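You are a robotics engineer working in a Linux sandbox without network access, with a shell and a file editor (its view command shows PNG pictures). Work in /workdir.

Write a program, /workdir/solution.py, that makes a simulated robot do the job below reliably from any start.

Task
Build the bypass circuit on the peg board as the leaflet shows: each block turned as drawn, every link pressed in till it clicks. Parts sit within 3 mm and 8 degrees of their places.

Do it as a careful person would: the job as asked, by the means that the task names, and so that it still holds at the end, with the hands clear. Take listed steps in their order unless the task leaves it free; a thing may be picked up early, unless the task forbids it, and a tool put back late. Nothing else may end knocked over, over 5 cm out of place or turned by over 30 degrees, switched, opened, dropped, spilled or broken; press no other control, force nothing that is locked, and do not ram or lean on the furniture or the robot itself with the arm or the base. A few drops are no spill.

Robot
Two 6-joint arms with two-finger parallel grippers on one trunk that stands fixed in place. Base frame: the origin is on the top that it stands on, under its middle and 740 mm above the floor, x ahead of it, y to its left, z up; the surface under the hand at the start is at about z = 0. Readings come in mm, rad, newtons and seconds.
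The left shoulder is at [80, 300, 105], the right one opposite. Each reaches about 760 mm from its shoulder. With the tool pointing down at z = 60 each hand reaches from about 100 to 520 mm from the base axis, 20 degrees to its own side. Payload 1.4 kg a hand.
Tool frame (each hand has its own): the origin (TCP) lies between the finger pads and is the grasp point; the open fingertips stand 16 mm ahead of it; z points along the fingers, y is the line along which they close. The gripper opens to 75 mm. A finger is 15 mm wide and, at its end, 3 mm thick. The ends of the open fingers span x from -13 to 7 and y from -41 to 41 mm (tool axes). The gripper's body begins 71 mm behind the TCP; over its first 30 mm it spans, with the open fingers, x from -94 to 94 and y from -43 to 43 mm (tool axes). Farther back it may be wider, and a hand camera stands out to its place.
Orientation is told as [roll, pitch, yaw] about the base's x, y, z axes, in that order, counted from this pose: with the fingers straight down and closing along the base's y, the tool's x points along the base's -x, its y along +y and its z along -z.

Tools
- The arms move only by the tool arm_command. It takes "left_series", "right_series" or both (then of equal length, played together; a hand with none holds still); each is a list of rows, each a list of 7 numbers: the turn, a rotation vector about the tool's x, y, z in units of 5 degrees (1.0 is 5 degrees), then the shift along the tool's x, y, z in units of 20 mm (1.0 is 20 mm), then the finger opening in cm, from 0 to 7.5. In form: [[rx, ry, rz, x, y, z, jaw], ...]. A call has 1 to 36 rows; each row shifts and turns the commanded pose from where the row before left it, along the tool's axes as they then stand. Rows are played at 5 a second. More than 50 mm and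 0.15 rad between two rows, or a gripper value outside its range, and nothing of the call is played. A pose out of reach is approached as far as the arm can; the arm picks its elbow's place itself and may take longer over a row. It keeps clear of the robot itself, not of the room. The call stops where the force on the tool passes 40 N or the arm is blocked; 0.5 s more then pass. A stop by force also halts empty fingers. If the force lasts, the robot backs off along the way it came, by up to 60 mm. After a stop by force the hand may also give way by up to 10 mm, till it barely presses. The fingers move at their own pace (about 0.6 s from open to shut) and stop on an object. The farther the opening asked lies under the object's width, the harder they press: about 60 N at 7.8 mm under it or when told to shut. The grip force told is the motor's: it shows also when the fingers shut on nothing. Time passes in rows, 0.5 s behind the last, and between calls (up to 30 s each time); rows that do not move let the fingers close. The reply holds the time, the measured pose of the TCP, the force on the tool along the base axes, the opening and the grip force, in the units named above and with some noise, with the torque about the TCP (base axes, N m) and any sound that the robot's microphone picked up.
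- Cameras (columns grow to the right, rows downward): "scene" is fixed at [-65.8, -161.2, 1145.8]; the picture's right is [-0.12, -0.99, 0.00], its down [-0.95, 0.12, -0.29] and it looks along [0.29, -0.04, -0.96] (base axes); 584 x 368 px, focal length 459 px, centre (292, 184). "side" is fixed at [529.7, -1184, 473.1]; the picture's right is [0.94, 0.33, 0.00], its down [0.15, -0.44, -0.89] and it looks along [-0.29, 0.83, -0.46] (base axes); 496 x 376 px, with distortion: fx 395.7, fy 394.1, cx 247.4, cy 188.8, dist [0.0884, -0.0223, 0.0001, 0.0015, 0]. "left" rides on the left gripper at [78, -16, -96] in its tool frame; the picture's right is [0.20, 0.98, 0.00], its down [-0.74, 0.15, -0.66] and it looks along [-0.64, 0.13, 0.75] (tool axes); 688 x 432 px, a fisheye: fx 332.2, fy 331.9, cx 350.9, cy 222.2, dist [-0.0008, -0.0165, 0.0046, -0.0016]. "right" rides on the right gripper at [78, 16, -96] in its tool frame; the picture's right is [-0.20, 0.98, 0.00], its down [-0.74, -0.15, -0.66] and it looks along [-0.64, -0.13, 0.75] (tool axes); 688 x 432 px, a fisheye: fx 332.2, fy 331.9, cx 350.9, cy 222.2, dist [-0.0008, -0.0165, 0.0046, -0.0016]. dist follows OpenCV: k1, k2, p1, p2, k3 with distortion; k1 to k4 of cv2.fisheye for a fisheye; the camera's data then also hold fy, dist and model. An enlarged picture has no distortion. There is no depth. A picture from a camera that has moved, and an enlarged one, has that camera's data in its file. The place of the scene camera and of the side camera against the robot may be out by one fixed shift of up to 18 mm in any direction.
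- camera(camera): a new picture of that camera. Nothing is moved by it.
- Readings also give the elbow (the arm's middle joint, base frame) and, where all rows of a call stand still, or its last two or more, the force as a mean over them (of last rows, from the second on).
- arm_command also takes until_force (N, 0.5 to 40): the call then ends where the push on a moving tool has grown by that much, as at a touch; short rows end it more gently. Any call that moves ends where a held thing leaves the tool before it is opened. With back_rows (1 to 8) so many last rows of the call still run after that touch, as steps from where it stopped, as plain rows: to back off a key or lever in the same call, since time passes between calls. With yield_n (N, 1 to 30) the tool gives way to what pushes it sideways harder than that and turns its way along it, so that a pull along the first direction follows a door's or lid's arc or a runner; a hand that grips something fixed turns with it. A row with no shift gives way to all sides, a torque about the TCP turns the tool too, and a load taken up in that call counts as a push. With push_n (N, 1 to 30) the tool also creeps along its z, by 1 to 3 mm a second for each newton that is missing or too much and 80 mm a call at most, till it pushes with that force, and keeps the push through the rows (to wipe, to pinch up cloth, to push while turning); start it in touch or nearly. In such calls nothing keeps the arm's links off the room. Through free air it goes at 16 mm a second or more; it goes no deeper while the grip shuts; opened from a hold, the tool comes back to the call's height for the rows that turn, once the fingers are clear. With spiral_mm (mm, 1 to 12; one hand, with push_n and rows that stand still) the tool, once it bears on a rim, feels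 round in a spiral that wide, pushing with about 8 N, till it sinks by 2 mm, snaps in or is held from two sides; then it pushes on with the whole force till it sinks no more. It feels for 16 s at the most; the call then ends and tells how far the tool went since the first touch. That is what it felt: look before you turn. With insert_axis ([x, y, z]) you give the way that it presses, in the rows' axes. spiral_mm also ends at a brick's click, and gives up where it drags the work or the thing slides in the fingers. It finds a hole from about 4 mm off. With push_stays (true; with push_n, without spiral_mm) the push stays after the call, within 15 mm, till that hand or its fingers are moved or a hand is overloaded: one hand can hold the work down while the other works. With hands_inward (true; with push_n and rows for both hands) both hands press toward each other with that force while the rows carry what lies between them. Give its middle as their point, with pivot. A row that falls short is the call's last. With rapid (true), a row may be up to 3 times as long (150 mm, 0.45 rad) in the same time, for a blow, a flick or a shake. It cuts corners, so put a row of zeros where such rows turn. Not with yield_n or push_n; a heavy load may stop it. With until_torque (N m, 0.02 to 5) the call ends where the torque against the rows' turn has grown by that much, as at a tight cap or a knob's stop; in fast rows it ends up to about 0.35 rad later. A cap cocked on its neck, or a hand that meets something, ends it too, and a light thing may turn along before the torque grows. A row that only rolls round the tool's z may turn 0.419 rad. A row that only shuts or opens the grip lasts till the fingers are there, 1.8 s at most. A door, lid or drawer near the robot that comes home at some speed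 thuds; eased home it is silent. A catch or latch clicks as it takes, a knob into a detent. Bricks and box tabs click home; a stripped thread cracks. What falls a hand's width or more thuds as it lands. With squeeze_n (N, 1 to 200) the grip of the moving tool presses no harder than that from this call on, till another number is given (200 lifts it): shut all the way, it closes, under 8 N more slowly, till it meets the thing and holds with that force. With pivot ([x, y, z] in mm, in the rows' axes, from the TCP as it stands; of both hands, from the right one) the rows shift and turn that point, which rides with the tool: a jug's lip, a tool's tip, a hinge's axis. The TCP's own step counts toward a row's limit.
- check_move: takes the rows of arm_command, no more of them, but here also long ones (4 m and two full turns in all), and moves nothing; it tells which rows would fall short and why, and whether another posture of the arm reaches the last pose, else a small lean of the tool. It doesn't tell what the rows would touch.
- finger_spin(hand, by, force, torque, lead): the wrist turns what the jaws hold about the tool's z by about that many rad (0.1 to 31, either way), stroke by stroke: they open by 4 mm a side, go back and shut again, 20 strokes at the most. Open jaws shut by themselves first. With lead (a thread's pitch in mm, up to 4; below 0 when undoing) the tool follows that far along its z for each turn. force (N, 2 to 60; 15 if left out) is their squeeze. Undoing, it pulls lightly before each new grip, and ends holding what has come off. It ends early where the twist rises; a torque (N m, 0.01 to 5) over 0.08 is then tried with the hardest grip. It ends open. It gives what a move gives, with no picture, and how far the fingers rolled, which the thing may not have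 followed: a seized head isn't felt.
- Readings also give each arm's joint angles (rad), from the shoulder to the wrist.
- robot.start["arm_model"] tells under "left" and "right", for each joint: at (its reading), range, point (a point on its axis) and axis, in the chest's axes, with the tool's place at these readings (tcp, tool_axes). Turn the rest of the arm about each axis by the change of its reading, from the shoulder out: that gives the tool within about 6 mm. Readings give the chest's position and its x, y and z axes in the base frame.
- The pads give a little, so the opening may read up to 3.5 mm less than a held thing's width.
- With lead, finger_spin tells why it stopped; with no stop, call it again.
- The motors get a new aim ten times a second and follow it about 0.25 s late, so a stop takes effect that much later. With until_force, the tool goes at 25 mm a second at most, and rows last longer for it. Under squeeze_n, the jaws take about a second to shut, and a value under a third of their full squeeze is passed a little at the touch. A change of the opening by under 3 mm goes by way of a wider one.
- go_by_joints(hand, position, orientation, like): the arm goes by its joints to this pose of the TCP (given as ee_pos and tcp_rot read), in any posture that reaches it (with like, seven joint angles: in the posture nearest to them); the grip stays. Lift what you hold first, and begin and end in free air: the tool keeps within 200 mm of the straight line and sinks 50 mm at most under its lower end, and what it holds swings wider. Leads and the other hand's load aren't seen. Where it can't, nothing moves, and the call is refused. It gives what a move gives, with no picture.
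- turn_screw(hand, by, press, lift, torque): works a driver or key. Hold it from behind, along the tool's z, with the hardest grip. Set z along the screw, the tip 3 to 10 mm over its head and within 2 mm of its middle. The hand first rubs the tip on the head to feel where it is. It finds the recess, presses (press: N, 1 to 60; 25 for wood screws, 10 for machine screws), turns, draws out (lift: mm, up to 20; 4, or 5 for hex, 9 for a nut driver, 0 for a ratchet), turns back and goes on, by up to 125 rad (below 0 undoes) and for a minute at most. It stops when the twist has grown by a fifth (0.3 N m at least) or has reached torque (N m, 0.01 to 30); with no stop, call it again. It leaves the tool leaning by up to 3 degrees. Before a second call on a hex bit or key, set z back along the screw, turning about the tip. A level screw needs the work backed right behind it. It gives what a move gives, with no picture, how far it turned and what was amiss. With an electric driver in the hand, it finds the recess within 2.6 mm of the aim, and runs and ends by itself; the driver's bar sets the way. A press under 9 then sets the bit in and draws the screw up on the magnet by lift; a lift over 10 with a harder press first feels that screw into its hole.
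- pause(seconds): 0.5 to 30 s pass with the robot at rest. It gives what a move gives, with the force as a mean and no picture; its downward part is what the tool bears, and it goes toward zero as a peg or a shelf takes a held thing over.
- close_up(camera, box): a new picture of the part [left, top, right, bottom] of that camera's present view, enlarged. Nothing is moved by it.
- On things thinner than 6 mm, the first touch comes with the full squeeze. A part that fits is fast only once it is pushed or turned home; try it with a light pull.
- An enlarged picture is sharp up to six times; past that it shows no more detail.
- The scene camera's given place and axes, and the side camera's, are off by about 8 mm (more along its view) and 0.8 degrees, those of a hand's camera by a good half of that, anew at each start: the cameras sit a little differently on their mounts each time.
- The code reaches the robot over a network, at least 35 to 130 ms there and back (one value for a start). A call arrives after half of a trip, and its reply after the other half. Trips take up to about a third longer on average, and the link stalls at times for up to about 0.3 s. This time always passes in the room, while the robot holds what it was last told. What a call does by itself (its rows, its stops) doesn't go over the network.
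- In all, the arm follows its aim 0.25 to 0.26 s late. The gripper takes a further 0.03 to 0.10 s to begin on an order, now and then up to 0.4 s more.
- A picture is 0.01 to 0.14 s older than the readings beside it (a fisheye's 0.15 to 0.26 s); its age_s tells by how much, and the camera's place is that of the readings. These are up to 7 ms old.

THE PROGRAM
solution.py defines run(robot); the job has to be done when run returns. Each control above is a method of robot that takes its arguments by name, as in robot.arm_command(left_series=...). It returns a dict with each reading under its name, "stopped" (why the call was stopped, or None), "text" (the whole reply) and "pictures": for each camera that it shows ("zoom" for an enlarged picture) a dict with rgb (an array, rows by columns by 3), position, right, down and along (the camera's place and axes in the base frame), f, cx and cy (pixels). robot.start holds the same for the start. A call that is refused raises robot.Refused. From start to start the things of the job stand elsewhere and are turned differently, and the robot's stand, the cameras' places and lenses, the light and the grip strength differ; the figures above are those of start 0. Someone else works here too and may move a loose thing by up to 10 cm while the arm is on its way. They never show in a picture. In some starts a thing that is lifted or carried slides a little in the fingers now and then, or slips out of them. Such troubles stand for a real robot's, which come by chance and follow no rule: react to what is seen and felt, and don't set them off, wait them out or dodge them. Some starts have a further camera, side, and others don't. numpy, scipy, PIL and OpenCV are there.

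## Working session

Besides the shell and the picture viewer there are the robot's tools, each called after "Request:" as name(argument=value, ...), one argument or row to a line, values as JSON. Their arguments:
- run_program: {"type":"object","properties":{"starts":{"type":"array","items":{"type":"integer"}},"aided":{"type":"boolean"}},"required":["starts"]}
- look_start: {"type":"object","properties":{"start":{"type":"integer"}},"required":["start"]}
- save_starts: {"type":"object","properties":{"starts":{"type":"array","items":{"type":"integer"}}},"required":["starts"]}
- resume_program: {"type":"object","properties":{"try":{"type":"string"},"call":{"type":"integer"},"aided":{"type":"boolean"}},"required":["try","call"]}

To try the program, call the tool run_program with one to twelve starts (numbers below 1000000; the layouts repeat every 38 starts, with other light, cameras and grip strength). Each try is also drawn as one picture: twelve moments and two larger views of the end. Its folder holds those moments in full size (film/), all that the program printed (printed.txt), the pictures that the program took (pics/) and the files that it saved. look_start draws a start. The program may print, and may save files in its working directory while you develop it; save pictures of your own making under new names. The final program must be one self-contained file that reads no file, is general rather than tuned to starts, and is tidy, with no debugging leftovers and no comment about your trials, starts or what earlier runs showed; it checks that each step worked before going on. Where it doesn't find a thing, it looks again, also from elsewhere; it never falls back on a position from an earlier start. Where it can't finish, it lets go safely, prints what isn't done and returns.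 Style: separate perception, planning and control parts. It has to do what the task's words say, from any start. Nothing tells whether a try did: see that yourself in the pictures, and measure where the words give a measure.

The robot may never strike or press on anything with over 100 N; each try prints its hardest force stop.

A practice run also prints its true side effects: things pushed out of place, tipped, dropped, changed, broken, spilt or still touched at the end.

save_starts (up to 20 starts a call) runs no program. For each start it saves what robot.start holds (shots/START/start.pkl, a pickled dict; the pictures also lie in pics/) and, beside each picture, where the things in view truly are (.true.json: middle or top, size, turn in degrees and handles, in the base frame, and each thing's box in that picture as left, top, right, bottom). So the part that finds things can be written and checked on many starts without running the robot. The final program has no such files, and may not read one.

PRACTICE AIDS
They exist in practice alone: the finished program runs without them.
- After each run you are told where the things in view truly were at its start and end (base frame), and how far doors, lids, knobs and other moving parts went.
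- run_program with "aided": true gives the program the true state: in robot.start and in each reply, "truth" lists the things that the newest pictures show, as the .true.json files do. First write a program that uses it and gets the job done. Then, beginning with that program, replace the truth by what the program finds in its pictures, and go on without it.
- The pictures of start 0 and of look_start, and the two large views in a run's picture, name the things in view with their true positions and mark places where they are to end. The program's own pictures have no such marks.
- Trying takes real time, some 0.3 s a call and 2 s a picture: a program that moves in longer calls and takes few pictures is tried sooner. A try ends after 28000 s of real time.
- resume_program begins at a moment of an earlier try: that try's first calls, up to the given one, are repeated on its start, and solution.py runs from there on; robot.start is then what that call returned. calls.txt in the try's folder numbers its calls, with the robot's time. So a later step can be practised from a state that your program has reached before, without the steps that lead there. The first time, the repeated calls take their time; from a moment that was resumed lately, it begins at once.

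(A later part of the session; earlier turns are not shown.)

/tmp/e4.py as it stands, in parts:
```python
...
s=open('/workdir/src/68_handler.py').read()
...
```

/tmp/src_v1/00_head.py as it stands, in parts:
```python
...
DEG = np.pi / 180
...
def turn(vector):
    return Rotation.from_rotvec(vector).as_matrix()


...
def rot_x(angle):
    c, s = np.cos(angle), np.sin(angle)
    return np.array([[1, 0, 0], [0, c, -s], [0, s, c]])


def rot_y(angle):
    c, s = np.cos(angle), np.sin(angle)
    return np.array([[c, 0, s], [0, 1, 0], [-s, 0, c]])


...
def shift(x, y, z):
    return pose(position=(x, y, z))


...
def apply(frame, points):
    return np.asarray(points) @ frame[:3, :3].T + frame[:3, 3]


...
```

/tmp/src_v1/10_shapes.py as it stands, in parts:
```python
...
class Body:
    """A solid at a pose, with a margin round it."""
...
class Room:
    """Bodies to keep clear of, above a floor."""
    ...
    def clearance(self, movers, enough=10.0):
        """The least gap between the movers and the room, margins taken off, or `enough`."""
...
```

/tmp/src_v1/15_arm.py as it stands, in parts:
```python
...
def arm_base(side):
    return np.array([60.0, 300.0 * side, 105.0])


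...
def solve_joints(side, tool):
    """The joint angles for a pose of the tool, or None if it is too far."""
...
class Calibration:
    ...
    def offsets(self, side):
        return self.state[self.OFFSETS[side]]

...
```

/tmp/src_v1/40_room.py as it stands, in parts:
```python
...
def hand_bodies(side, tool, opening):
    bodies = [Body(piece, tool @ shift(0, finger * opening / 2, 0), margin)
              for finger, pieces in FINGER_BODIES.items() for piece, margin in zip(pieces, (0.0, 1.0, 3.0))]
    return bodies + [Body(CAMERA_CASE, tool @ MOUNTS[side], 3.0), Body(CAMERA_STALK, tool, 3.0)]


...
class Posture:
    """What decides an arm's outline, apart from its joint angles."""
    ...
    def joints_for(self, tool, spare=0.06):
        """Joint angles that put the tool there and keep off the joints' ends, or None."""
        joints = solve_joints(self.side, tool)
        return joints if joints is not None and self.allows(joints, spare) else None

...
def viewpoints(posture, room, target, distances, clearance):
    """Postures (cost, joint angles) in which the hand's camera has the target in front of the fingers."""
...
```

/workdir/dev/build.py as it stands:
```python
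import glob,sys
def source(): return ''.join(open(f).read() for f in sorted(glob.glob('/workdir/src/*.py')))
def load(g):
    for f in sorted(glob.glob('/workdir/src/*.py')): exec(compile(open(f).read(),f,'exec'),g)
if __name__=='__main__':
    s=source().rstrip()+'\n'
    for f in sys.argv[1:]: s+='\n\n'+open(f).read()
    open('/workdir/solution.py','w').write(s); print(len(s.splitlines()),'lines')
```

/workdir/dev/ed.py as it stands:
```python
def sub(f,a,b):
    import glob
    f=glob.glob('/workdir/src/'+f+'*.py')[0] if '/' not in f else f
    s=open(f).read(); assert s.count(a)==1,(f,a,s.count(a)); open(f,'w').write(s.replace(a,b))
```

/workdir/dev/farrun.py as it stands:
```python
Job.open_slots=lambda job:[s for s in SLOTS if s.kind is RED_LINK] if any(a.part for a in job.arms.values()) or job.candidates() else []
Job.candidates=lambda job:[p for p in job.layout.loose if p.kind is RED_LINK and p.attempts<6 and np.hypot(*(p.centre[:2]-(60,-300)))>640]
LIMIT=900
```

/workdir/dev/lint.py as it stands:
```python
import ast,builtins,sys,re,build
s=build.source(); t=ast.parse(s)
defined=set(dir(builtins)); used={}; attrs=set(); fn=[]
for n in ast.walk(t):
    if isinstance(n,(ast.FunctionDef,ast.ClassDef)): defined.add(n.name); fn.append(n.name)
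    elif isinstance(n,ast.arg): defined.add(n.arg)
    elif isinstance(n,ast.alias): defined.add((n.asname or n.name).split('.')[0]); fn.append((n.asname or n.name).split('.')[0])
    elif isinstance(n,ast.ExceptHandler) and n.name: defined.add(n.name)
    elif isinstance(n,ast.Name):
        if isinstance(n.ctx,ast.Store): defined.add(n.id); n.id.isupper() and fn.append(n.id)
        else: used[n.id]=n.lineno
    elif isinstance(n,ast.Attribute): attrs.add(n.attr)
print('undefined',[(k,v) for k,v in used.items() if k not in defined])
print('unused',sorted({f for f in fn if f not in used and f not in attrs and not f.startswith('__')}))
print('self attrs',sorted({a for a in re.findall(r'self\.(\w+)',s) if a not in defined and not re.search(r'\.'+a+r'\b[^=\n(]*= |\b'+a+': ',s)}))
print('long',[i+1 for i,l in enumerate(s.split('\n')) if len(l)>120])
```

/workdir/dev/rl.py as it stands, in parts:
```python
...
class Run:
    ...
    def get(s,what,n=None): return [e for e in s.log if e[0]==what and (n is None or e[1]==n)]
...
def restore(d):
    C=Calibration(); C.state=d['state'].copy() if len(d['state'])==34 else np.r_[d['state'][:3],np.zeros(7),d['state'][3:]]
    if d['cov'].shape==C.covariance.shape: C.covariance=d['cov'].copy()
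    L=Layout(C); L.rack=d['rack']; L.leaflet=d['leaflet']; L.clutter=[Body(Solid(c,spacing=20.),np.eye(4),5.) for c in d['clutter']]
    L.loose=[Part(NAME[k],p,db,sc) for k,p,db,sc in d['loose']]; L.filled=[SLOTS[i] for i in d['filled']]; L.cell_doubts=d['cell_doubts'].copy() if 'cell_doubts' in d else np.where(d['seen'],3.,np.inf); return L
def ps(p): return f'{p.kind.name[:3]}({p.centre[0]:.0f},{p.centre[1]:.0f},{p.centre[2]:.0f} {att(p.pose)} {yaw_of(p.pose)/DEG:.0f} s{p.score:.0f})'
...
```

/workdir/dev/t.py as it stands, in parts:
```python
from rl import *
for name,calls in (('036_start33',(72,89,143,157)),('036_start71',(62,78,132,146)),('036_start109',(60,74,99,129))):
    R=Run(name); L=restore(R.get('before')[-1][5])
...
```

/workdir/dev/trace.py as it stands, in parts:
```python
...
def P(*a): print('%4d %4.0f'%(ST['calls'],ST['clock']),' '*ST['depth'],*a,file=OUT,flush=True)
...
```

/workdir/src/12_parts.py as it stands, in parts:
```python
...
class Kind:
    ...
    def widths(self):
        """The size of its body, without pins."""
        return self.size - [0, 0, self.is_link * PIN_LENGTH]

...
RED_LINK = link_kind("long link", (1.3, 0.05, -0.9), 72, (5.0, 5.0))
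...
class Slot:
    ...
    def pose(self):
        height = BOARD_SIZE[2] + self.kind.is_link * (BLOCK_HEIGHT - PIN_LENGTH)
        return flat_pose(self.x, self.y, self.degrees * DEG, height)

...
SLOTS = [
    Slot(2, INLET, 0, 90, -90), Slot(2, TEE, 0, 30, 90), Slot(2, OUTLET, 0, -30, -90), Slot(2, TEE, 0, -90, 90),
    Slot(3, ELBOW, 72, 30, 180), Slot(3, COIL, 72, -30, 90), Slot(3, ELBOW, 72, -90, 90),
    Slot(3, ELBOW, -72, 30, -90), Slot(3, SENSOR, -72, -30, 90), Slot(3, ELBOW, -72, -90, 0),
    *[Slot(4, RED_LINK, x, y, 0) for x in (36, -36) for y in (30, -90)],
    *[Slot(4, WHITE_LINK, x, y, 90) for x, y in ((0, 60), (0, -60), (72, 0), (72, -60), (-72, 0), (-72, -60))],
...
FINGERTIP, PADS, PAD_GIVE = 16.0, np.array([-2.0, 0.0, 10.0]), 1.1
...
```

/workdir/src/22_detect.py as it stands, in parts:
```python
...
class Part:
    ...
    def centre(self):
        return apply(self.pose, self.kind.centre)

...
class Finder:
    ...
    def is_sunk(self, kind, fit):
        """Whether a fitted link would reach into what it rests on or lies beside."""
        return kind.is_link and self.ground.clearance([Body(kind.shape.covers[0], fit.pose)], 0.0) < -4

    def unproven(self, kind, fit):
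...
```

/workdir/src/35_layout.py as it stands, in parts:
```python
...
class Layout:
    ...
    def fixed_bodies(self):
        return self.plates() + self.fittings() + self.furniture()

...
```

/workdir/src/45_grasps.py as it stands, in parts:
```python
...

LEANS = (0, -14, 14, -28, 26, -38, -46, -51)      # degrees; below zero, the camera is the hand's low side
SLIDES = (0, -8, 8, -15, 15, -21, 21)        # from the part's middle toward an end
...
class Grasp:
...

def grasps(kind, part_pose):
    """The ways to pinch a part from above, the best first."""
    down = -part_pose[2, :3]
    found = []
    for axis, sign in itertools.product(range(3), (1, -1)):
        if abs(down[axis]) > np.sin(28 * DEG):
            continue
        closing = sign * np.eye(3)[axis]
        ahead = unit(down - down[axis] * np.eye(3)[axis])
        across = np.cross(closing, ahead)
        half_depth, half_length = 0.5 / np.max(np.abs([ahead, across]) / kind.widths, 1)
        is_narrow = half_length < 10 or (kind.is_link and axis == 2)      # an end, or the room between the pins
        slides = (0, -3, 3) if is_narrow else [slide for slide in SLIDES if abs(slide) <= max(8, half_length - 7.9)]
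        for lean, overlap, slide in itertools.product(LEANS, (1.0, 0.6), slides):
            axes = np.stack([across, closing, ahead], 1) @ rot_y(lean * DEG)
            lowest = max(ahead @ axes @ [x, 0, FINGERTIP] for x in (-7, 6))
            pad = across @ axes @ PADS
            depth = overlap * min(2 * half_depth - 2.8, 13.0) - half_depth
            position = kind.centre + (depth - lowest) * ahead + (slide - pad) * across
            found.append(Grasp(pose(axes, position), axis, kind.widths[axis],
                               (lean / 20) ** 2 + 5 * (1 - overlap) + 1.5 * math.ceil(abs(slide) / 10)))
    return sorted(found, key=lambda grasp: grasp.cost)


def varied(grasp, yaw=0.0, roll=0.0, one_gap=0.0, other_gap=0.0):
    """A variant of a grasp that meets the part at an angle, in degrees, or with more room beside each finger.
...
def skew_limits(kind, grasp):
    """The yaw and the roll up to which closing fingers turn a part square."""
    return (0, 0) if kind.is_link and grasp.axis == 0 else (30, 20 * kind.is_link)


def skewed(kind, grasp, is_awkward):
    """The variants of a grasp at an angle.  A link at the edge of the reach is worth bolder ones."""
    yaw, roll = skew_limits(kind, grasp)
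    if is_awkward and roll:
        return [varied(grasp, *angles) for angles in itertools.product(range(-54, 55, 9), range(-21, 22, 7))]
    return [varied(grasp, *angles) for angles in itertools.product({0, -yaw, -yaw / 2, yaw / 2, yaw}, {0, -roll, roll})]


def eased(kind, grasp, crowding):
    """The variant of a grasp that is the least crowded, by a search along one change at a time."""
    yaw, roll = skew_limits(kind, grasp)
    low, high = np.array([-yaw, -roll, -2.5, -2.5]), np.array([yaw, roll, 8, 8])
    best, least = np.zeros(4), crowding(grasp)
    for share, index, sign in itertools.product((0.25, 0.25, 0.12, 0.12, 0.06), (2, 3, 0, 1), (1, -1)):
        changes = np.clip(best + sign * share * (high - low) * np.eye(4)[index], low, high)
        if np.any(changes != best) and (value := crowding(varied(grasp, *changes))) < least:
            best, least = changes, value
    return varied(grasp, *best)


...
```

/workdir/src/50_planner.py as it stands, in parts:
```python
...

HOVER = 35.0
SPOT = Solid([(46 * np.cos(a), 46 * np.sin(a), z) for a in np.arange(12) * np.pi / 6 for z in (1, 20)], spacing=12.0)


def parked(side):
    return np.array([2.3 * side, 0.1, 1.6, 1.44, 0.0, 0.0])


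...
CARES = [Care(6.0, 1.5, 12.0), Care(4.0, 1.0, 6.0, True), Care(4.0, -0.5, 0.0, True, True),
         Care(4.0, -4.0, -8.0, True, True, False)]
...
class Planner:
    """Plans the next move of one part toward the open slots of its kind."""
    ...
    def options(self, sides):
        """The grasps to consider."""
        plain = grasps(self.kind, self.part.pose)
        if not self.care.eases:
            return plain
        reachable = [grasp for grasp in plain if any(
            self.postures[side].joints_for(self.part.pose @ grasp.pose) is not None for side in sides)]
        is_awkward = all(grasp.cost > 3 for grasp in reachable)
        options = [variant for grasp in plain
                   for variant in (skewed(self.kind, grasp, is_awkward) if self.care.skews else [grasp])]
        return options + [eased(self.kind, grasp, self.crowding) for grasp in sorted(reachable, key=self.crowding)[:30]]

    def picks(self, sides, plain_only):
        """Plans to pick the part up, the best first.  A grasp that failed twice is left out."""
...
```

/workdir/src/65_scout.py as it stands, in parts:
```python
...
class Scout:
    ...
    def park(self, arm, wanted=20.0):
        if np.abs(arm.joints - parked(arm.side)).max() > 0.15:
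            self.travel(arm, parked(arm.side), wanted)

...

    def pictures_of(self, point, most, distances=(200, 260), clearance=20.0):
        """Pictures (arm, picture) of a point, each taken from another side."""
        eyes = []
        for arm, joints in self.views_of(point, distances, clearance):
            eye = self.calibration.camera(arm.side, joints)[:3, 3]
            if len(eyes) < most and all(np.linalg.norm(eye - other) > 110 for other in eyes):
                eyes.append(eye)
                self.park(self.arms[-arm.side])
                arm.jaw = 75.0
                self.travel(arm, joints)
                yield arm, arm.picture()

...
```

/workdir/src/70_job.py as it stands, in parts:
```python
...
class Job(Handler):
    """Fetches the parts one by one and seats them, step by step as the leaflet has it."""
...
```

View /tmp/o.png

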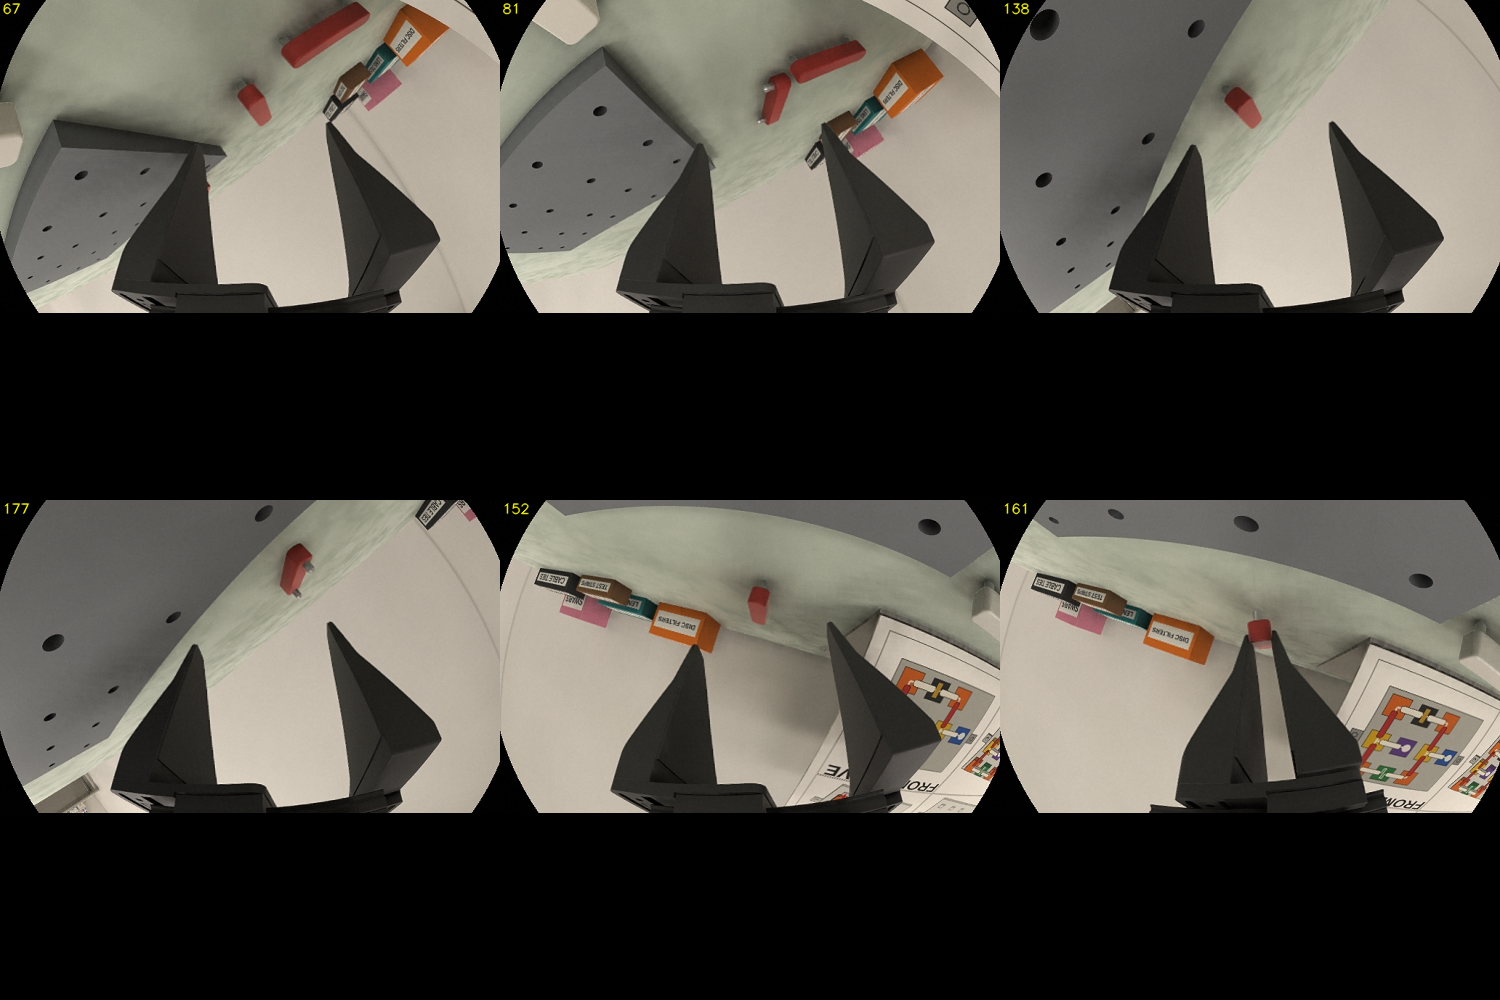

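```bash
cd /workdir/dev; export OMP_NUM_THREADS=1; python3 - <<'E'
from ed import sub
sub('45','''    cost: float = 0.0
    entry''','''    cost: float = 0.0
    down: np.ndarray = None   # the way to the table, square to the closing axis
    entry''')
sub('45','''1.5 * math.ceil(abs(slide) / 10)))''','''1.5 * math.ceil(abs(slide) / 10), ahead))''')
sub('45','''    along = np.eye(3)[np.argmax(np.abs(grasp.pose[:3, 2]))]
    rotation = turn(along * yaw * DEG) @ turn(np.cross(closing, along) * roll * DEG)
''','''    rotation = turn(grasp.down * yaw * DEG) @ turn(np.cross(closing, grasp.down) * roll * DEG)
''')
E
cat > far.py <<'E'
from rl import *
R=Run('036_start33'); L=restore(R.get('before')[1][5]); J={s:parked(s) for s in (1,-1)}
far=[p for p in L.loose if p.kind is RED_LINK and p.centre[0]>700]
def G(kind,axis,sign,lean,depth,slide):
    down=np.array([0,0,-1.]); closing=sign*np.eye(3)[axis]; ahead=down; across=np.cross(closing,ahead)
    axes = np.stack([across, closing, ahead], 1) @ rot_y(lean * DEG)
    lowest = max(ahead @ axes @ [x, 0, FINGERTIP] for x in (-7, 6)); pad = across @ axes @ PADS
    return Grasp(pose(axes, kind.centre + (depth - lowest) * ahead + (slide - pad) * across),axis,kind.widths[axis],0.,ahead)
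for p in far:
    print(ps(p)); P=Planner(L,p,[s for s in SLOTS if s.step==4],J,CARES[2]); po=P.postures[-1]; res=[]
    for sign,lean,depth,slide,yaw,roll in itertools.product((1,-1),(-20,-30,-38,-42,-46,-50,-54),(2.7,5,7.5),(0,12,21),range(-60,61,10),range(-35,36,7)):
        g=varied(G(p.kind,1,sign,lean,depth,slide),yaw,roll); T=p.pose@g.entry; j=po.joints_for(T,0.045)
        if j is None: continue
        c=replace(po,opening=g.span+8).clearance(P.rooms[-1],j,8.); B=hand_bodies(-1,T,g.span+8); tips=sorted(apply(B[i].pose,B[i].solid.corners)[:,2].min() for i in (0,3))
        if c>0 and tips[0]>0: res.append([tips[1]/2+slide/20+abs(yaw)/20,lean,depth,slide,yaw,roll,c,*tips,j[2]*100,j[5]*100])
    print(len(res))
    for r in sorted(res)[:10]: print('  ',np.round(r,1))
E
time python3 far.py
```

```text
lon(730,-313,12 up 132 s221)
232
   [  5.  -46.    7.5   0.  -10.  -14.    0.8   0.8   9.   58.1 -67.9]
   [  5.2 -46.    7.5   0.  -50.    0.    1.    4.4   5.4  56.6   2.5]
   [  5.8 -42.    7.5  12.    0.  -21.    3.1   0.1  10.4  70.  -90.1]
   [  5.8 -46.    7.5  21.  -20.   -7.    0.8   2.5   7.6  71.5 -49.3]
   [  5.9 -46.    7.5  12.  -50.    0.    1.1   4.5   5.5  72.1   1.5]
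   [  6.  -46.    7.5   0.  -40.   -7.    0.4   1.6   8.   61.7 -18.2]
   [  6.1 -46.    7.5   0.  -50.    7.    0.2   2.5   7.1  59.5   9.1]
   [  6.1 -42.    7.5  21.  -10.  -14.    4.    1.    9.2  59.9 -70.7]
   [  6.2 -46.    5.    0.  -10.  -14.    3.3   3.3  11.5  56.9 -67.9]
   [  6.3 -38.    7.5  21.    0.  -21.    3.2   0.2  10.4  62.8 -91. ]
lon(734,-480,12 up 105 s161)
34
   [  9.7 -50.    2.7   0.  -10.  -28.    0.1   2.1  18.5  66.  -96.5]
   [   9.7  -42.     2.7    0.     0.   -35.     5.     2.    19.5   63.1 -116.4]
   [   9.8  -46.     2.7    0.     0.   -35.     5.1    2.1   19.5   70.  -116.5]
   [ 10.1 -50.    2.7  12.  -20.  -21.    0.6   2.9  17.1  62.8 -77.6]
   [  10.4  -38.     2.7   12.     0.   -35.     5.1    2.1   19.5   64.5 -117.3]
   [ 10.4 -46.    2.7  12.  -10.  -28.    5.2   2.2  18.6  62.8 -98.2]
   [ 10.4 -50.    2.7  12.  -10.  -28.    0.2   2.2  18.6  74.1 -97.8]
   [  10.4  -42.     2.7   12.     0.   -35.     5.1    2.1   19.6   72.  -117.7]
   [  10.4  -46.     2.7   12.     0.   -35.     5.1    2.1   19.6   77.4 -117.9]
   [ 10.6 -50.    2.7  21.  -20.  -21.    0.7   3.   17.1  69.5 -78.6]
lon(747,-250,12 up 41 s96)
15
   [  7.2 -46.    5.   21.   10.   14.    0.3   3.3  11.3  66.   52.9]
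   [  7.3 -42.    5.   21.    0.   21.    5.3   2.5  12.6  62.2  73.3]
   [  8.4 -46.    2.7  21.   10.   14.    2.6   5.6  13.6  65.1  52.9]
   [  8.4 -42.    5.   21.    0.   28.    0.6   1.   14.8  87.2  78.9]
   [  8.5 -42.    2.7  21.    0.   21.    7.4   4.8  14.9  61.2  73.3]
   [  9.2 -46.    2.7  21.   20.   14.    0.5   4.9  14.3  68.3  38.8]
   [  9.6 -42.    2.7  21.    0.   28.    1.7   3.3  17.1  86.7  78.9]
   [ 10.2 -42.    2.7  12.  -10.   28.    3.    2.   18.3  73.7  92.5]
   [ 10.7 -38.    2.7  21.  -10.   28.    5.    2.   18.3  70.3  92.9]
   [ 10.7 -42.    2.7  21.  -10.   28.    4.1   2.1  18.3  83.5  93.2]
real	0m11.034s
user	0m10.629s
sys	0m0.098s
```

```bash
cd /workdir/dev; export OMP_NUM_THREADS=1; python3 - <<'E'
from ed import sub
sub('45','LEANS = (0, -14, 14, -28, 26, -38, -46, -51) ','LEANS = (0, -14, 14, -28, 26, -38, -46) ')
sub('45','def grasps(kind, part_pose):','def grasps(kind, part_pose, leans=LEANS, overlaps=(1.0, 0.6)):')
sub('45','itertools.product(LEANS, (1.0, 0.6), slides)','itertools.product(leans, overlaps, slides)')
sub('45','''def skewed(kind, grasp, is_awkward):
    """The variants of a grasp at an angle.  A link at the edge of the reach is worth bolder ones."""
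    yaw, roll = skew_limits(kind, grasp)
    if is_awkward and roll:
        return [varied(grasp, *angles) for angles in itertools.product(range(-54, 55, 9), range(-21, 22, 7))]
''','''def skewed(kind, grasp):
    yaw, roll = skew_limits(kind, grasp)
''')
sub('45','''def eased(kind, grasp, crowding):''','''def stretched(kind, part_pose, gap):
    """Grasps on a link at the very edge of the reach, with the hand leaning as far as it can.

    A link is easily knocked over, so both fingertips go as low as the table lets them.  The higher one touches first,
    and tips the link onto the lower one.
    """
    heights = apply(part_pose, kind.bounds.corners)[:, 2]
    plain = [grasp for grasp in grasps(kind, part_pose, (-38, -42, -46, -50), (1.0,)) if grasp.axis != 0]
    for grasp, yaw, roll in itertools.product(plain, range(-50, 51, 10), range(-35, 36, 7)):
        bias = np.clip(roll / 14, -1, 1)
        variant = varied(grasp, yaw, roll, max(1.5 * bias, bias), max(-1.5 * bias, -bias))
        tips = [[(6, side * (variant.span / 2 + gap + y), FINGERTIP) for y in (0, 3)] for side in (-1, 1)]
        low, high = np.sort(apply(part_pose @ variant.entry, tips)[..., 2].min(1))
        for sink in low - heights.min() - np.array([1.0, 3.0]):
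            lower = shift(*sink * grasp.down)
            yield replace(variant, pose=lower @ grasp.pose, entry=lower @ variant.entry,
                          cost=variant.cost + max(0.0, high - sink - heights.max() + 8))


def eased(kind, grasp, crowding):''')
sub('50','''        if not self.care.eases:
            return plain
        reachable = [grasp for grasp in plain if any(
            self.postures[side].joints_for(self.part.pose @ grasp.pose) is not None for side in sides)]
        is_awkward = all(grasp.cost > 3 for grasp in reachable)
        options = [variant for grasp in plain
                   for variant in (skewed(self.kind, grasp, is_awkward) if self.care.skews else [grasp])]
        return options + [eased(self.kind, grasp, self.crowding) for grasp in sorted(reachable, key=self.crowding)[:30]]
''','''        is_far = all(math.dist(self.part.centre[:2], arm_base(side)[:2]) > FAR for side in sides)
        if is_far and self.care.skews and self.kind.is_link:
            return plain + list(stretched(self.kind, self.part.pose, self.care.gap))
        options = [variant for grasp in plain for variant in (skewed(self.kind, grasp) if self.care.skews else [grasp])]
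        if self.care.eases:
            reachable = [grasp for grasp in plain if any(
                self.postures[side].joints_for(self.part.pose @ grasp.pose) is not None for side in sides)]
            options += [eased(self.kind, grasp, self.crowding) for grasp in sorted(reachable, key=self.crowding)[:30]]
        return options
''')
sub('50','HOVER = 35.0\n','HOVER = 35.0\nFAR = 645.0               # from an arm\'s foot; beyond it, few square grasps are in reach\n')
sub('22','''        return kind.is_link and self.ground.clearance([Body(kind.shape.covers[0], fit.pose)], 0.0) < -4
''','''        return kind.is_link and (apply(fit.pose, kind.shape.solids[-1].corners)[:, 2].min() < -5
                                 or self.ground.clearance([Body(kind.shape.covers[0], fit.pose)], 0.0) < -4)
''')
sub('65','distances=(200, 260), clearance','distances=(200, 260, 330), clearance')
E
sed -n '/^class Shape/,$p' ../src/10_shapes.py
cat > reach.py <<'E'
from rl import *
R=Run('036_start33'); L=restore(R.get('before')[1][5]); J={s:parked(s) for s in (1,-1)}
far=[p for p in L.loose if p.kind is RED_LINK and p.centre[0]>700]
def lie(p,sg): 
    c=p.centre+sg*p.pose[:3,1]*12.5; Rm=p.pose[:3,:3]@rot_x(-sg*np.pi/2); return replace(p,pose=pose(Rm,np.array([*c[:2],6])-Rm@p.kind.centre))
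for p0 in far:
  for p in (p0,lie(p0,1),lie(p0,-1)):
    print(ps(p),'r%d'%math.dist(p.centre[:2],(60,-300)),len(viewpoints(Posture(-1,L.calibration.offsets(-1)),Room(L.fixed_bodies(),18),p.centre,(200,260,330),20.)))
    L.loose[L.loose.index(p0)]=p
    for i,care in enumerate(CARES):
        t=time.time(); P=Planner(L,p,[s for s in SLOTS if s.step==4],J,care); pk=P.picks((-1,),False)
        def d(q):
            T=p.pose@q.grasp.entry; j=solve_joints(-1,T); B=hand_bodies(-1,T,q.grasp.span+8); tips=np.round([apply(B[i].pose,B[i].solid.corners)[:,2].min() for i in (0,3)])
            return f'lean{np.degrees(np.arccos(-T[2,2])):.0f} yt{np.degrees(np.arcsin(T[2,1])):.0f} {tips} cl{replace(P.postures[-1],opening=q.grasp.span+8).clearance(P.rooms[-1],j,9):.1f} c{q.cost:.1f} e{j[2]:.2f} sp{q.grasp.span-q.grasp.width:.0f}'
        if pk: print('  care',i,len(pk),'%.1fs'%(time.time()-t),*map(d,pk[:2]),sep=' | ')
    L.loose[L.loose.index(p)]=p0
E
time python3 reach.py
```

```text
class Shape:
    """A rigid thing as a camera sees it: convex bodies and the marks on them."""

    def __init__(self, solids, marks=(), covers=None):
        self.solids = solids
        self.marks = marks
        self.covers = solids if covers is None else covers

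    def outline(self, eye):
        """Visible edge points, their tangents and their polarity."""
        points, tangents, signs = [], [], []
        for solid in self.solids:
            shown = solid.outline(eye)
            for other in self.solids:
                if other is not solid and shown.any():
                    shown[shown] = ~other.hides(solid.points[shown], eye, -0.05)
            points.append(solid.points[shown])
            tangents.append(solid.tangents[shown])
            signs.append(np.zeros(shown.sum()))
        for marks in self.marks:
            if not marks.facing or marks.facing * unit(eye - marks.points[0] * (0, 0, 1))[2] > 0.15:
                points.append(marks.points)
                tangents.append(marks.tangents)
                signs.append(np.full(len(marks.points), marks.polarity))
        return np.concatenate(points), np.concatenate(tangents), np.concatenate(signs)


lon(730,-313,12 up 132 s221) r669 4
  care | 2 | 521 | 2.5s | lean47 yt22 [ 1. 11.] cl3.6 c11.0 e0.61 sp5 | lean47 yt22 [ 1. 11.] cl3.6 c11.0 e0.70 sp5
  care | 3 | 1115 | 2.7s | lean51 yt8 [3. 8.] cl5.5 c10.3 e0.76 sp12 | lean52 yt15 [ 3. 11.] cl5.5 c10.5 e0.81 sp9
lon(720,-322,6 lie 132 s221) r660 6
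  care | 2 | 346 | 1.3s | lean47 yt1 [3. 3.] cl2.6 c13.4 e0.78 sp19 | lean47 yt1 [1. 1.] cl2.6 c13.4 e0.79 sp19
  care | 3 | 657 | 1.4s | lean50 yt1 [3. 3.] cl5.0 c9.6 e0.73 sp10 | lean47 yt1 [3. 3.] cl5.6 c10.1 e0.66 sp15
lon(739,-305,6 lie 132 s221) r679 4
  care | 2 | 180 | 0.9s | lean47 yt29 [ 1. 14.] cl3.5 c19.5 e0.64 sp6 | lean47 yt29 [ 1. 14.] cl3.5 c20.5 e0.67 sp6
  care | 3 | 319 | 1.0s | lean51 yt1 [2. 3.] cl3.6 c13.2 e0.58 sp15 | lean51 yt8 [0. 5.] cl3.4 c13.6 e0.60 sp12
lon(734,-480,12 up 105 s161) r697 2
  care | 2 | 303 | 1.5s | lean53 yt36 [ 1. 18.] cl3.7 c19.1 e0.67 sp7 | lean56 yt36 [ 1. 18.] cl3.3 c19.7 e0.73 sp7
  care | 3 | 398 | 1.5s | lean53 yt36 [ 1. 18.] cl3.7 c19.1 e0.67 sp7 | lean56 yt36 [ 1. 18.] cl3.3 c19.7 e0.73 sp7
lon(722,-483,6 lie 105 s161) r687 2
  care | 2 | 235 | 0.8s | lean51 yt36 [ 1. 18.] cl3.8 c23.0 e0.77 sp7 | lean50 yt22 [ 1. 15.] cl3.8 c23.5 e0.59 sp15
  care | 3 | 299 | 0.8s | lean51 yt36 [ 1. 18.] cl3.8 c23.0 e0.77 sp7 | lean50 yt22 [ 1. 15.] cl3.8 c23.5 e0.59 sp15
lon(746,-477,6 lie 105 s161) r708 2
  care | 2 | 48 | 0.5s | lean56 yt36 [ 1. 21.] cl3.7 c28.8 e0.70 sp13 | lean53 yt36 [ 1. 21.] cl3.7 c29.8 e0.58 sp13
  care | 3 | 74 | 0.6s | lean56 yt36 [ 1. 21.] cl3.7 c28.8 e0.70 sp13 | lean53 yt36 [ 1. 21.] cl3.7 c29.8 e0.58 sp13
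lon(747,-250,12 up 41 s96) r688 2
  care | 2 | 61 | 1.7s | lean47 yt-22 [11.  1.] cl3.2 c15.2 e0.66 sp5 | lean47 yt-22 [13.  3.] cl5.2 c16.3 e0.65 sp5
  care | 3 | 282 | 1.9s | lean51 yt-1 [3. 3.] cl1.6 c15.0 e0.63 sp15 | lean47 yt-22 [11.  1.] cl3.2 c15.2 e0.66 sp5
lon(739,-240,6 lie 41 s96) r681 3
  care | 2 | 14 | 0.8s | lean53 yt-36 [27.  1.] cl0.9 c39.8 e0.79 sp22 | lean53 yt-36 [29.  3.] cl0.9 c42.0 e0.78 sp22
  care | 3 | 93 | 0.9s | lean51 yt6 [1. 5.] cl1.8 c15.8 e0.66 sp17 | lean51 yt6 [3. 7.] cl2.8 c17.3 e0.65 sp17
lon(755,-259,6 lie 41 s96) r696 2
  care | 2 | 10 | 0.6s | lean53 yt-36 [24.  1.] cl1.7 c33.2 e0.70 sp18 | lean53 yt-36 [26.  3.] cl3.7 c34.0 e0.70 sp18
  care | 3 | 36 | 0.6s | lean52 yt13 [ 1. 12.] cl3.7 c25.8 e0.56 sp26 | lean54 yt20 [ 1. 18.] cl3.7 c30.3 e0.62 sp28
real	0m23.884s
user	0m23.261s
sys	0m0.145s
```

```bash
cd /workdir/dev; export OMP_NUM_THREADS=1; python3 - <<'E'
from ed import sub
sub('45','''            lower = shift(*sink * grasp.down)
            yield replace(variant, pose=lower @ grasp.pose, entry=lower @ variant.entry,
                          cost=variant.cost + max(0.0, high - sink - heights.max() + 8))
''','''            lower, overlap = shift(*sink * grasp.down), heights.max() - high + sink + gap * math.sin(abs(roll) * DEG)
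            if overlap > 1.5:
                yield replace(variant, pose=lower @ grasp.pose, entry=lower @ variant.entry,
                              cost=variant.cost + 2 * max(0.0, 8 - overlap))
''')
sub('22','apply(fit.pose, kind.shape.solids[-1].corners)[:, 2].min() < -5','apply(fit.pose, kind.bounds.corners)[:, 2].min() < -6')
E
time python3 reach.py
```

```text
lon(730,-313,12 up 132 s221) r669 4
  care | 2 | 226 | 1.6s | lean47 yt22 [ 1. 11.] cl3.6 c10.3 e0.61 sp5 | lean47 yt22 [ 1. 11.] cl3.6 c10.3 e0.70 sp5
  care | 3 | 566 | 1.6s | lean52 yt15 [ 3. 11.] cl5.5 c10.0 e0.81 sp9 | lean48 yt15 [ 3. 11.] cl5.5 c10.2 e0.63 sp9
lon(720,-322,6 lie 132 s221) r660 6
  care | 2 | 77 | 0.6s | lean47 yt1 [3. 3.] cl2.6 c13.4 e0.78 sp19 | lean47 yt1 [1. 1.] cl2.6 c13.4 e0.79 sp19
  care | 3 | 189 | 0.6s | lean50 yt1 [3. 3.] cl5.0 c9.6 e0.73 sp10 | lean47 yt1 [3. 3.] cl5.6 c10.1 e0.66 sp15
lon(739,-305,6 lie 132 s221) r679 4
  care | 2 | 6 | 0.4s | lean48 yt15 [ 2. 12.] cl2.0 c26.7 e0.57 sp14 | lean48 yt15 [ 0. 10.] cl0.6 c26.8 e0.57 sp14
  care | 3 | 51 | 0.4s | lean51 yt1 [2. 3.] cl3.6 c13.2 e0.58 sp15 | lean51 yt8 [0. 5.] cl3.4 c13.5 e0.60 sp12
lon(734,-480,12 up 105 s161) r697 2
  care | 2 | 22 | 0.9s | lean53 yt36 [ 1. 18.] cl3.7 c22.8 e0.67 sp7 | lean56 yt36 [ 1. 18.] cl3.3 c23.5 e0.73 sp7
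  care | 3 | 49 | 0.9s | lean53 yt36 [ 1. 18.] cl3.7 c22.8 e0.67 sp7 | lean56 yt36 [ 1. 18.] cl3.3 c23.5 e0.73 sp7
lon(722,-483,6 lie 105 s161) r687 2
lon(746,-477,6 lie 105 s161) r708 2
lon(747,-250,12 up 41 s96) r688 2
  care | 2 | 9 | 1.2s | lean47 yt-22 [11.  1.] cl3.2 c14.2 e0.66 sp5 | lean47 yt-22 [13.  3.] cl5.2 c16.5 e0.65 sp5
  care | 3 | 104 | 1.2s | lean47 yt-22 [11.  1.] cl3.2 c14.2 e0.66 sp5 | lean51 yt-1 [3. 3.] cl1.6 c15.0 e0.63 sp15
lon(739,-240,6 lie 41 s96) r681 3
  care | 3 | 5 | 0.4s | lean51 yt6 [1. 5.] cl1.8 c15.3 e0.66 sp17 | lean51 yt6 [3. 7.] cl2.8 c18.8 e0.65 sp17
lon(755,-259,6 lie 41 s96) r696 2
real	0m13.750s
user	0m13.325s
sys	0m0.103s
```

```bash
cd /workdir/dev; cat >> farrun.py <<'E'
Job.finish=lambda job:[job.park(a) for a in job.arms.values()]
E
python3 build.py trace.py farrun.py; python3 lint.py
```

```text
2738 lines
undefined []
unused ['run']
self attrs []
long [1373]
```

Request:
run_program(
  starts=[33,71,109,147],
  aided=true,
)

```text
start 33: the program ran to its end; ended at 329 s after 129 calls; force stops 0; side effects: none; picture: runs/037_start33/film.png
truly, at the start (base frame, mm): inlet block middle [341.0, -41.0, 9.0], turned -145.0 degrees; outlet block middle [47.0, 93.0, 9.0], turned -14.0 degrees; tee block middle [208.0, -91.0, 9.0], turned 121.0 degrees; tee block middle [173.0, -186.0, 9.0], turned 71.0 degrees; coil block middle [273.0, -22.0, 9.0], turned -133.0 degrees; sensor block middle [310.0, 171.0, 9.0], turned 133.0 degrees; elbow block middle [0.0, -152.0, 9.0], turned 167.0 degrees; elbow block middle [95.0, 18.0, 9.0], turned -66.0 degrees; elbow block middle [210.0, 32.0, 9.0], turned 116.0 degrees; elbow block middle [259.0, 114.0, 9.0], turned 178.0 degrees; short link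 middle [328.0, -296.0, 9.0], turned -172.0 degrees; short link middle [365.0, -424.0, 9.0], turned 39.0 degrees; short link middle [457.0, -482.0, 9.0], turned 21.0 degrees; short link middle [600.0, -237.0, 11.0], turned 140.0 degrees; short link middle [412.0, -383.0, 9.0], turned 117.0 degrees; short link middle [343.0, -369.0, 9.0], turned -169.0 degrees
truly, at the end (base frame, mm): inlet block middle [341.0, -41.0, 9.0], turned -145.0 degrees; outlet block middle [47.0, 93.0, 9.0], turned -14.0 degrees; tee block middle [208.0, -91.0, 9.0], turned 121.0 degrees; tee block middle [173.0, -186.0, 9.0], turned 71.0 degrees; coil block middle [273.0, -22.0, 9.0], turned -133.0 degrees; sensor block middle [310.0, 171.0, 9.0], turned 133.0 degrees; elbow block middle [0.0, -152.0, 9.0], turned 167.0 degrees; elbow block middle [95.0, 18.0, 9.0], turned -66.0 degrees; elbow block middle [210.0, 32.0, 9.0], turned 116.0 degrees; elbow block middle [259.0, 114.0, 9.0], turned 178.0 degrees; short link middle [328.0, -296.0, 9.0], turned -172.0 degrees; short link middle [365.0, -424.0, 9.0], turned 39.0 degrees; short link middle [457.0, -482.0, 9.0], turned 21.0 degrees; short link middle [600.0, -237.0, 11.0], turned 140.0 degrees; short link middle [412.0, -383.0, 9.0], turned 117.0 degrees; short link middle [343.0, -369.0, 9.0], turned -169.0 degrees
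Trouble: the right hand didn't get the long link.
Trouble: no grasp was found on the long link.
Trouble: there is no way to take the long link.

start 71: the program ran to its end; ended at 293 s after 126 calls; force stops 1, the hardest at 40 N; side effects: none; picture: runs/037_start71/film.png
truly, at the start (base frame, mm): inlet block middle [341.0, -41.0, 9.0], turned -145.0 degrees; outlet block middle [47.0, 93.0, 9.0], turned -14.0 degrees; tee block middle [208.0, -91.0, 9.0], turned 121.0 degrees; tee block middle [173.0, -186.0, 9.0], turned 71.0 degrees; coil block middle [273.0, -22.0, 9.0], turned -133.0 degrees; sensor block middle [310.0, 171.0, 9.0], turned 133.0 degrees; elbow block middle [0.0, -152.0, 9.0], turned 167.0 degrees; elbow block middle [95.0, 18.0, 9.0], turned -66.0 degrees; elbow block middle [210.0, 32.0, 9.0], turned 116.0 degrees; elbow block middle [259.0, 114.0, 9.0], turned 178.0 degrees; short link middle [328.0, -296.0, 9.0], turned -172.0 degrees; short link middle [365.0, -424.0, 9.0], turned 39.0 degrees; short link middle [457.0, -482.0, 9.0], turned 21.0 degrees; short link middle [600.0, -237.0, 11.0], turned 140.0 degrees; short link middle [412.0, -383.0, 9.0], turned 117.0 degrees; short link middle [343.0, -369.0, 9.0], turned -169.0 degrees
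truly, at the end (base frame, mm): inlet block middle [341.0, -41.0, 9.0], turned -145.0 degrees; outlet block middle [47.0, 93.0, 9.0], turned -14.0 degrees; tee block middle [208.0, -91.0, 9.0], turned 121.0 degrees; tee block middle [173.0, -186.0, 9.0], turned 71.0 degrees; coil block middle [273.0, -22.0, 9.0], turned -133.0 degrees; sensor block middle [310.0, 171.0, 9.0], turned 133.0 degrees; elbow block middle [0.0, -152.0, 9.0], turned 167.0 degrees; elbow block middle [95.0, 18.0, 9.0], turned -66.0 degrees; elbow block middle [210.0, 32.0, 9.0], turned 116.0 degrees; elbow block middle [259.0, 114.0, 9.0], turned 178.0 degrees; short link middle [328.0, -296.0, 9.0], turned -172.0 degrees; short link middle [365.0, -424.0, 9.0], turned 39.0 degrees; short link middle [457.0, -482.0, 9.0], turned 21.0 degrees; short link middle [600.0, -237.0, 11.0], turned 140.0 degrees; short link middle [412.0, -383.0, 9.0], turned 117.0 degrees; short link middle [343.0, -369.0, 9.0], turned -169.0 degrees
Trouble: the right hand didn't get the long link.
Trouble: the long link isn't where it was.

start 109: the program ran to its end; ended at 310 s after 132 calls; force stops 0; side effects: none; picture: runs/037_start109/film.png
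truly, at the start (base frame, mm): inlet block middle [341.0, -41.0, 9.0], turned -145.0 degrees; outlet block middle [47.0, 93.0, 9.0], turned -14.0 degrees; tee block middle [208.0, -91.0, 9.0], turned 121.0 degrees; tee block middle [173.0, -186.0, 9.0], turned 71.0 degrees; coil block middle [273.0, -22.0, 9.0], turned -133.0 degrees; sensor block middle [310.0, 171.0, 9.0], turned 133.0 degrees; elbow block middle [0.0, -152.0, 9.0], turned 167.0 degrees; elbow block middle [95.0, 18.0, 9.0], turned -66.0 degrees; elbow block middle [210.0, 32.0, 9.0], turned 116.0 degrees; elbow block middle [259.0, 114.0, 9.0], turned 178.0 degrees; short link middle [328.0, -296.0, 9.0], turned -172.0 degrees; short link middle [365.0, -424.0, 9.0], turned 39.0 degrees; short link middle [457.0, -482.0, 9.0], turned 21.0 degrees; short link middle [600.0, -237.0, 11.0], turned 140.0 degrees; short link middle [412.0, -383.0, 9.0], turned 117.0 degrees; short link middle [343.0, -369.0, 9.0], turned -169.0 degrees
truly, at the end (base frame, mm): inlet block middle [341.0, -41.0, 9.0], turned -145.0 degrees; outlet block middle [47.0, 93.0, 9.0], turned -14.0 degrees; tee block middle [208.0, -91.0, 9.0], turned 121.0 degrees; tee block middle [173.0, -186.0, 9.0], turned 71.0 degrees; coil block middle [273.0, -22.0, 9.0], turned -133.0 degrees; sensor block middle [310.0, 171.0, 9.0], turned 133.0 degrees; elbow block middle [0.0, -152.0, 9.0], turned 167.0 degrees; elbow block middle [95.0, 18.0, 9.0], turned -66.0 degrees; elbow block middle [210.0, 32.0, 9.0], turned 116.0 degrees; elbow block middle [259.0, 114.0, 9.0], turned 178.0 degrees; short link middle [328.0, -296.0, 9.0], turned -172.0 degrees; short link middle [365.0, -424.0, 9.0], turned 39.0 degrees; short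 link middle [457.0, -482.0, 9.0], turned 21.0 degrees; short link middle [600.0, -237.0, 11.0], turned 140.0 degrees; short link middle [412.0, -383.0, 9.0], turned 117.0 degrees; short link middle [343.0, -369.0, 9.0], turned -169.0 degrees
Trouble: the right hand didn't get the long link.
Trouble: the long link isn't where it was.
Trouble: there is no way to take the long link.

start 147: the program ran to its end; ended at 311 s after 132 calls; force stops 0; side effects: none; picture: runs/037_start147/film.png
truly, at the start (base frame, mm): inlet block middle [341.0, -41.0, 9.0], turned -145.0 degrees; outlet block middle [47.0, 93.0, 9.0], turned -14.0 degrees; tee block middle [208.0, -91.0, 9.0], turned 121.0 degrees; tee block middle [173.0, -186.0, 9.0], turned 71.0 degrees; coil block middle [273.0, -22.0, 9.0], turned -133.0 degrees; sensor block middle [310.0, 171.0, 9.0], turned 133.0 degrees; elbow block middle [0.0, -152.0, 9.0], turned 167.0 degrees; elbow block middle [95.0, 18.0, 9.0], turned -66.0 degrees; elbow block middle [210.0, 32.0, 9.0], turned 116.0 degrees; elbow block middle [259.0, 114.0, 9.0], turned 178.0 degrees; short link middle [328.0, -296.0, 9.0], turned -172.0 degrees; short link middle [365.0, -424.0, 9.0], turned 39.0 degrees; short link middle [457.0, -482.0, 9.0], turned 21.0 degrees; short link middle [600.0, -237.0, 11.0], turned 140.0 degrees; short link middle [412.0, -383.0, 9.0], turned 117.0 degrees; short link middle [343.0, -369.0, 9.0], turned -169.0 degrees
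truly, at the end (base frame, mm): inlet block middle [341.0, -41.0, 9.0], turned -145.0 degrees; outlet block middle [47.0, 93.0, 9.0], turned -14.0 degrees; tee block middle [208.0, -91.0, 9.0], turned 121.0 degrees; tee block middle [173.0, -186.0, 9.0], turned 71.0 degrees; coil block middle [273.0, -22.0, 9.0], turned -133.0 degrees; sensor block middle [310.0, 171.0, 9.0], turned 133.0 degrees; elbow block middle [0.0, -152.0, 9.0], turned 167.0 degrees; elbow block middle [95.0, 18.0, 9.0], turned -66.0 degrees; elbow block middle [210.0, 32.0, 9.0], turned 116.0 degrees; elbow block middle [259.0, 114.0, 9.0], turned 178.0 degrees; short link middle [328.0, -296.0, 9.0], turned -172.0 degrees; short link middle [365.0, -424.0, 9.0], turned 39.0 degrees; short link middle [457.0, -482.0, 9.0], turned 21.0 degrees; short link middle [600.0, -237.0, 11.0], turned 140.0 degrees; short link middle [412.0, -383.0, 9.0], turned 117.0 degrees; short link middle [285.0, -406.0, 6.0], turned -170.0 degrees
Trouble: the right hand didn't get the long link.
Trouble: the long link isn't where it was.
Trouble: there is no way to take the long link.
```

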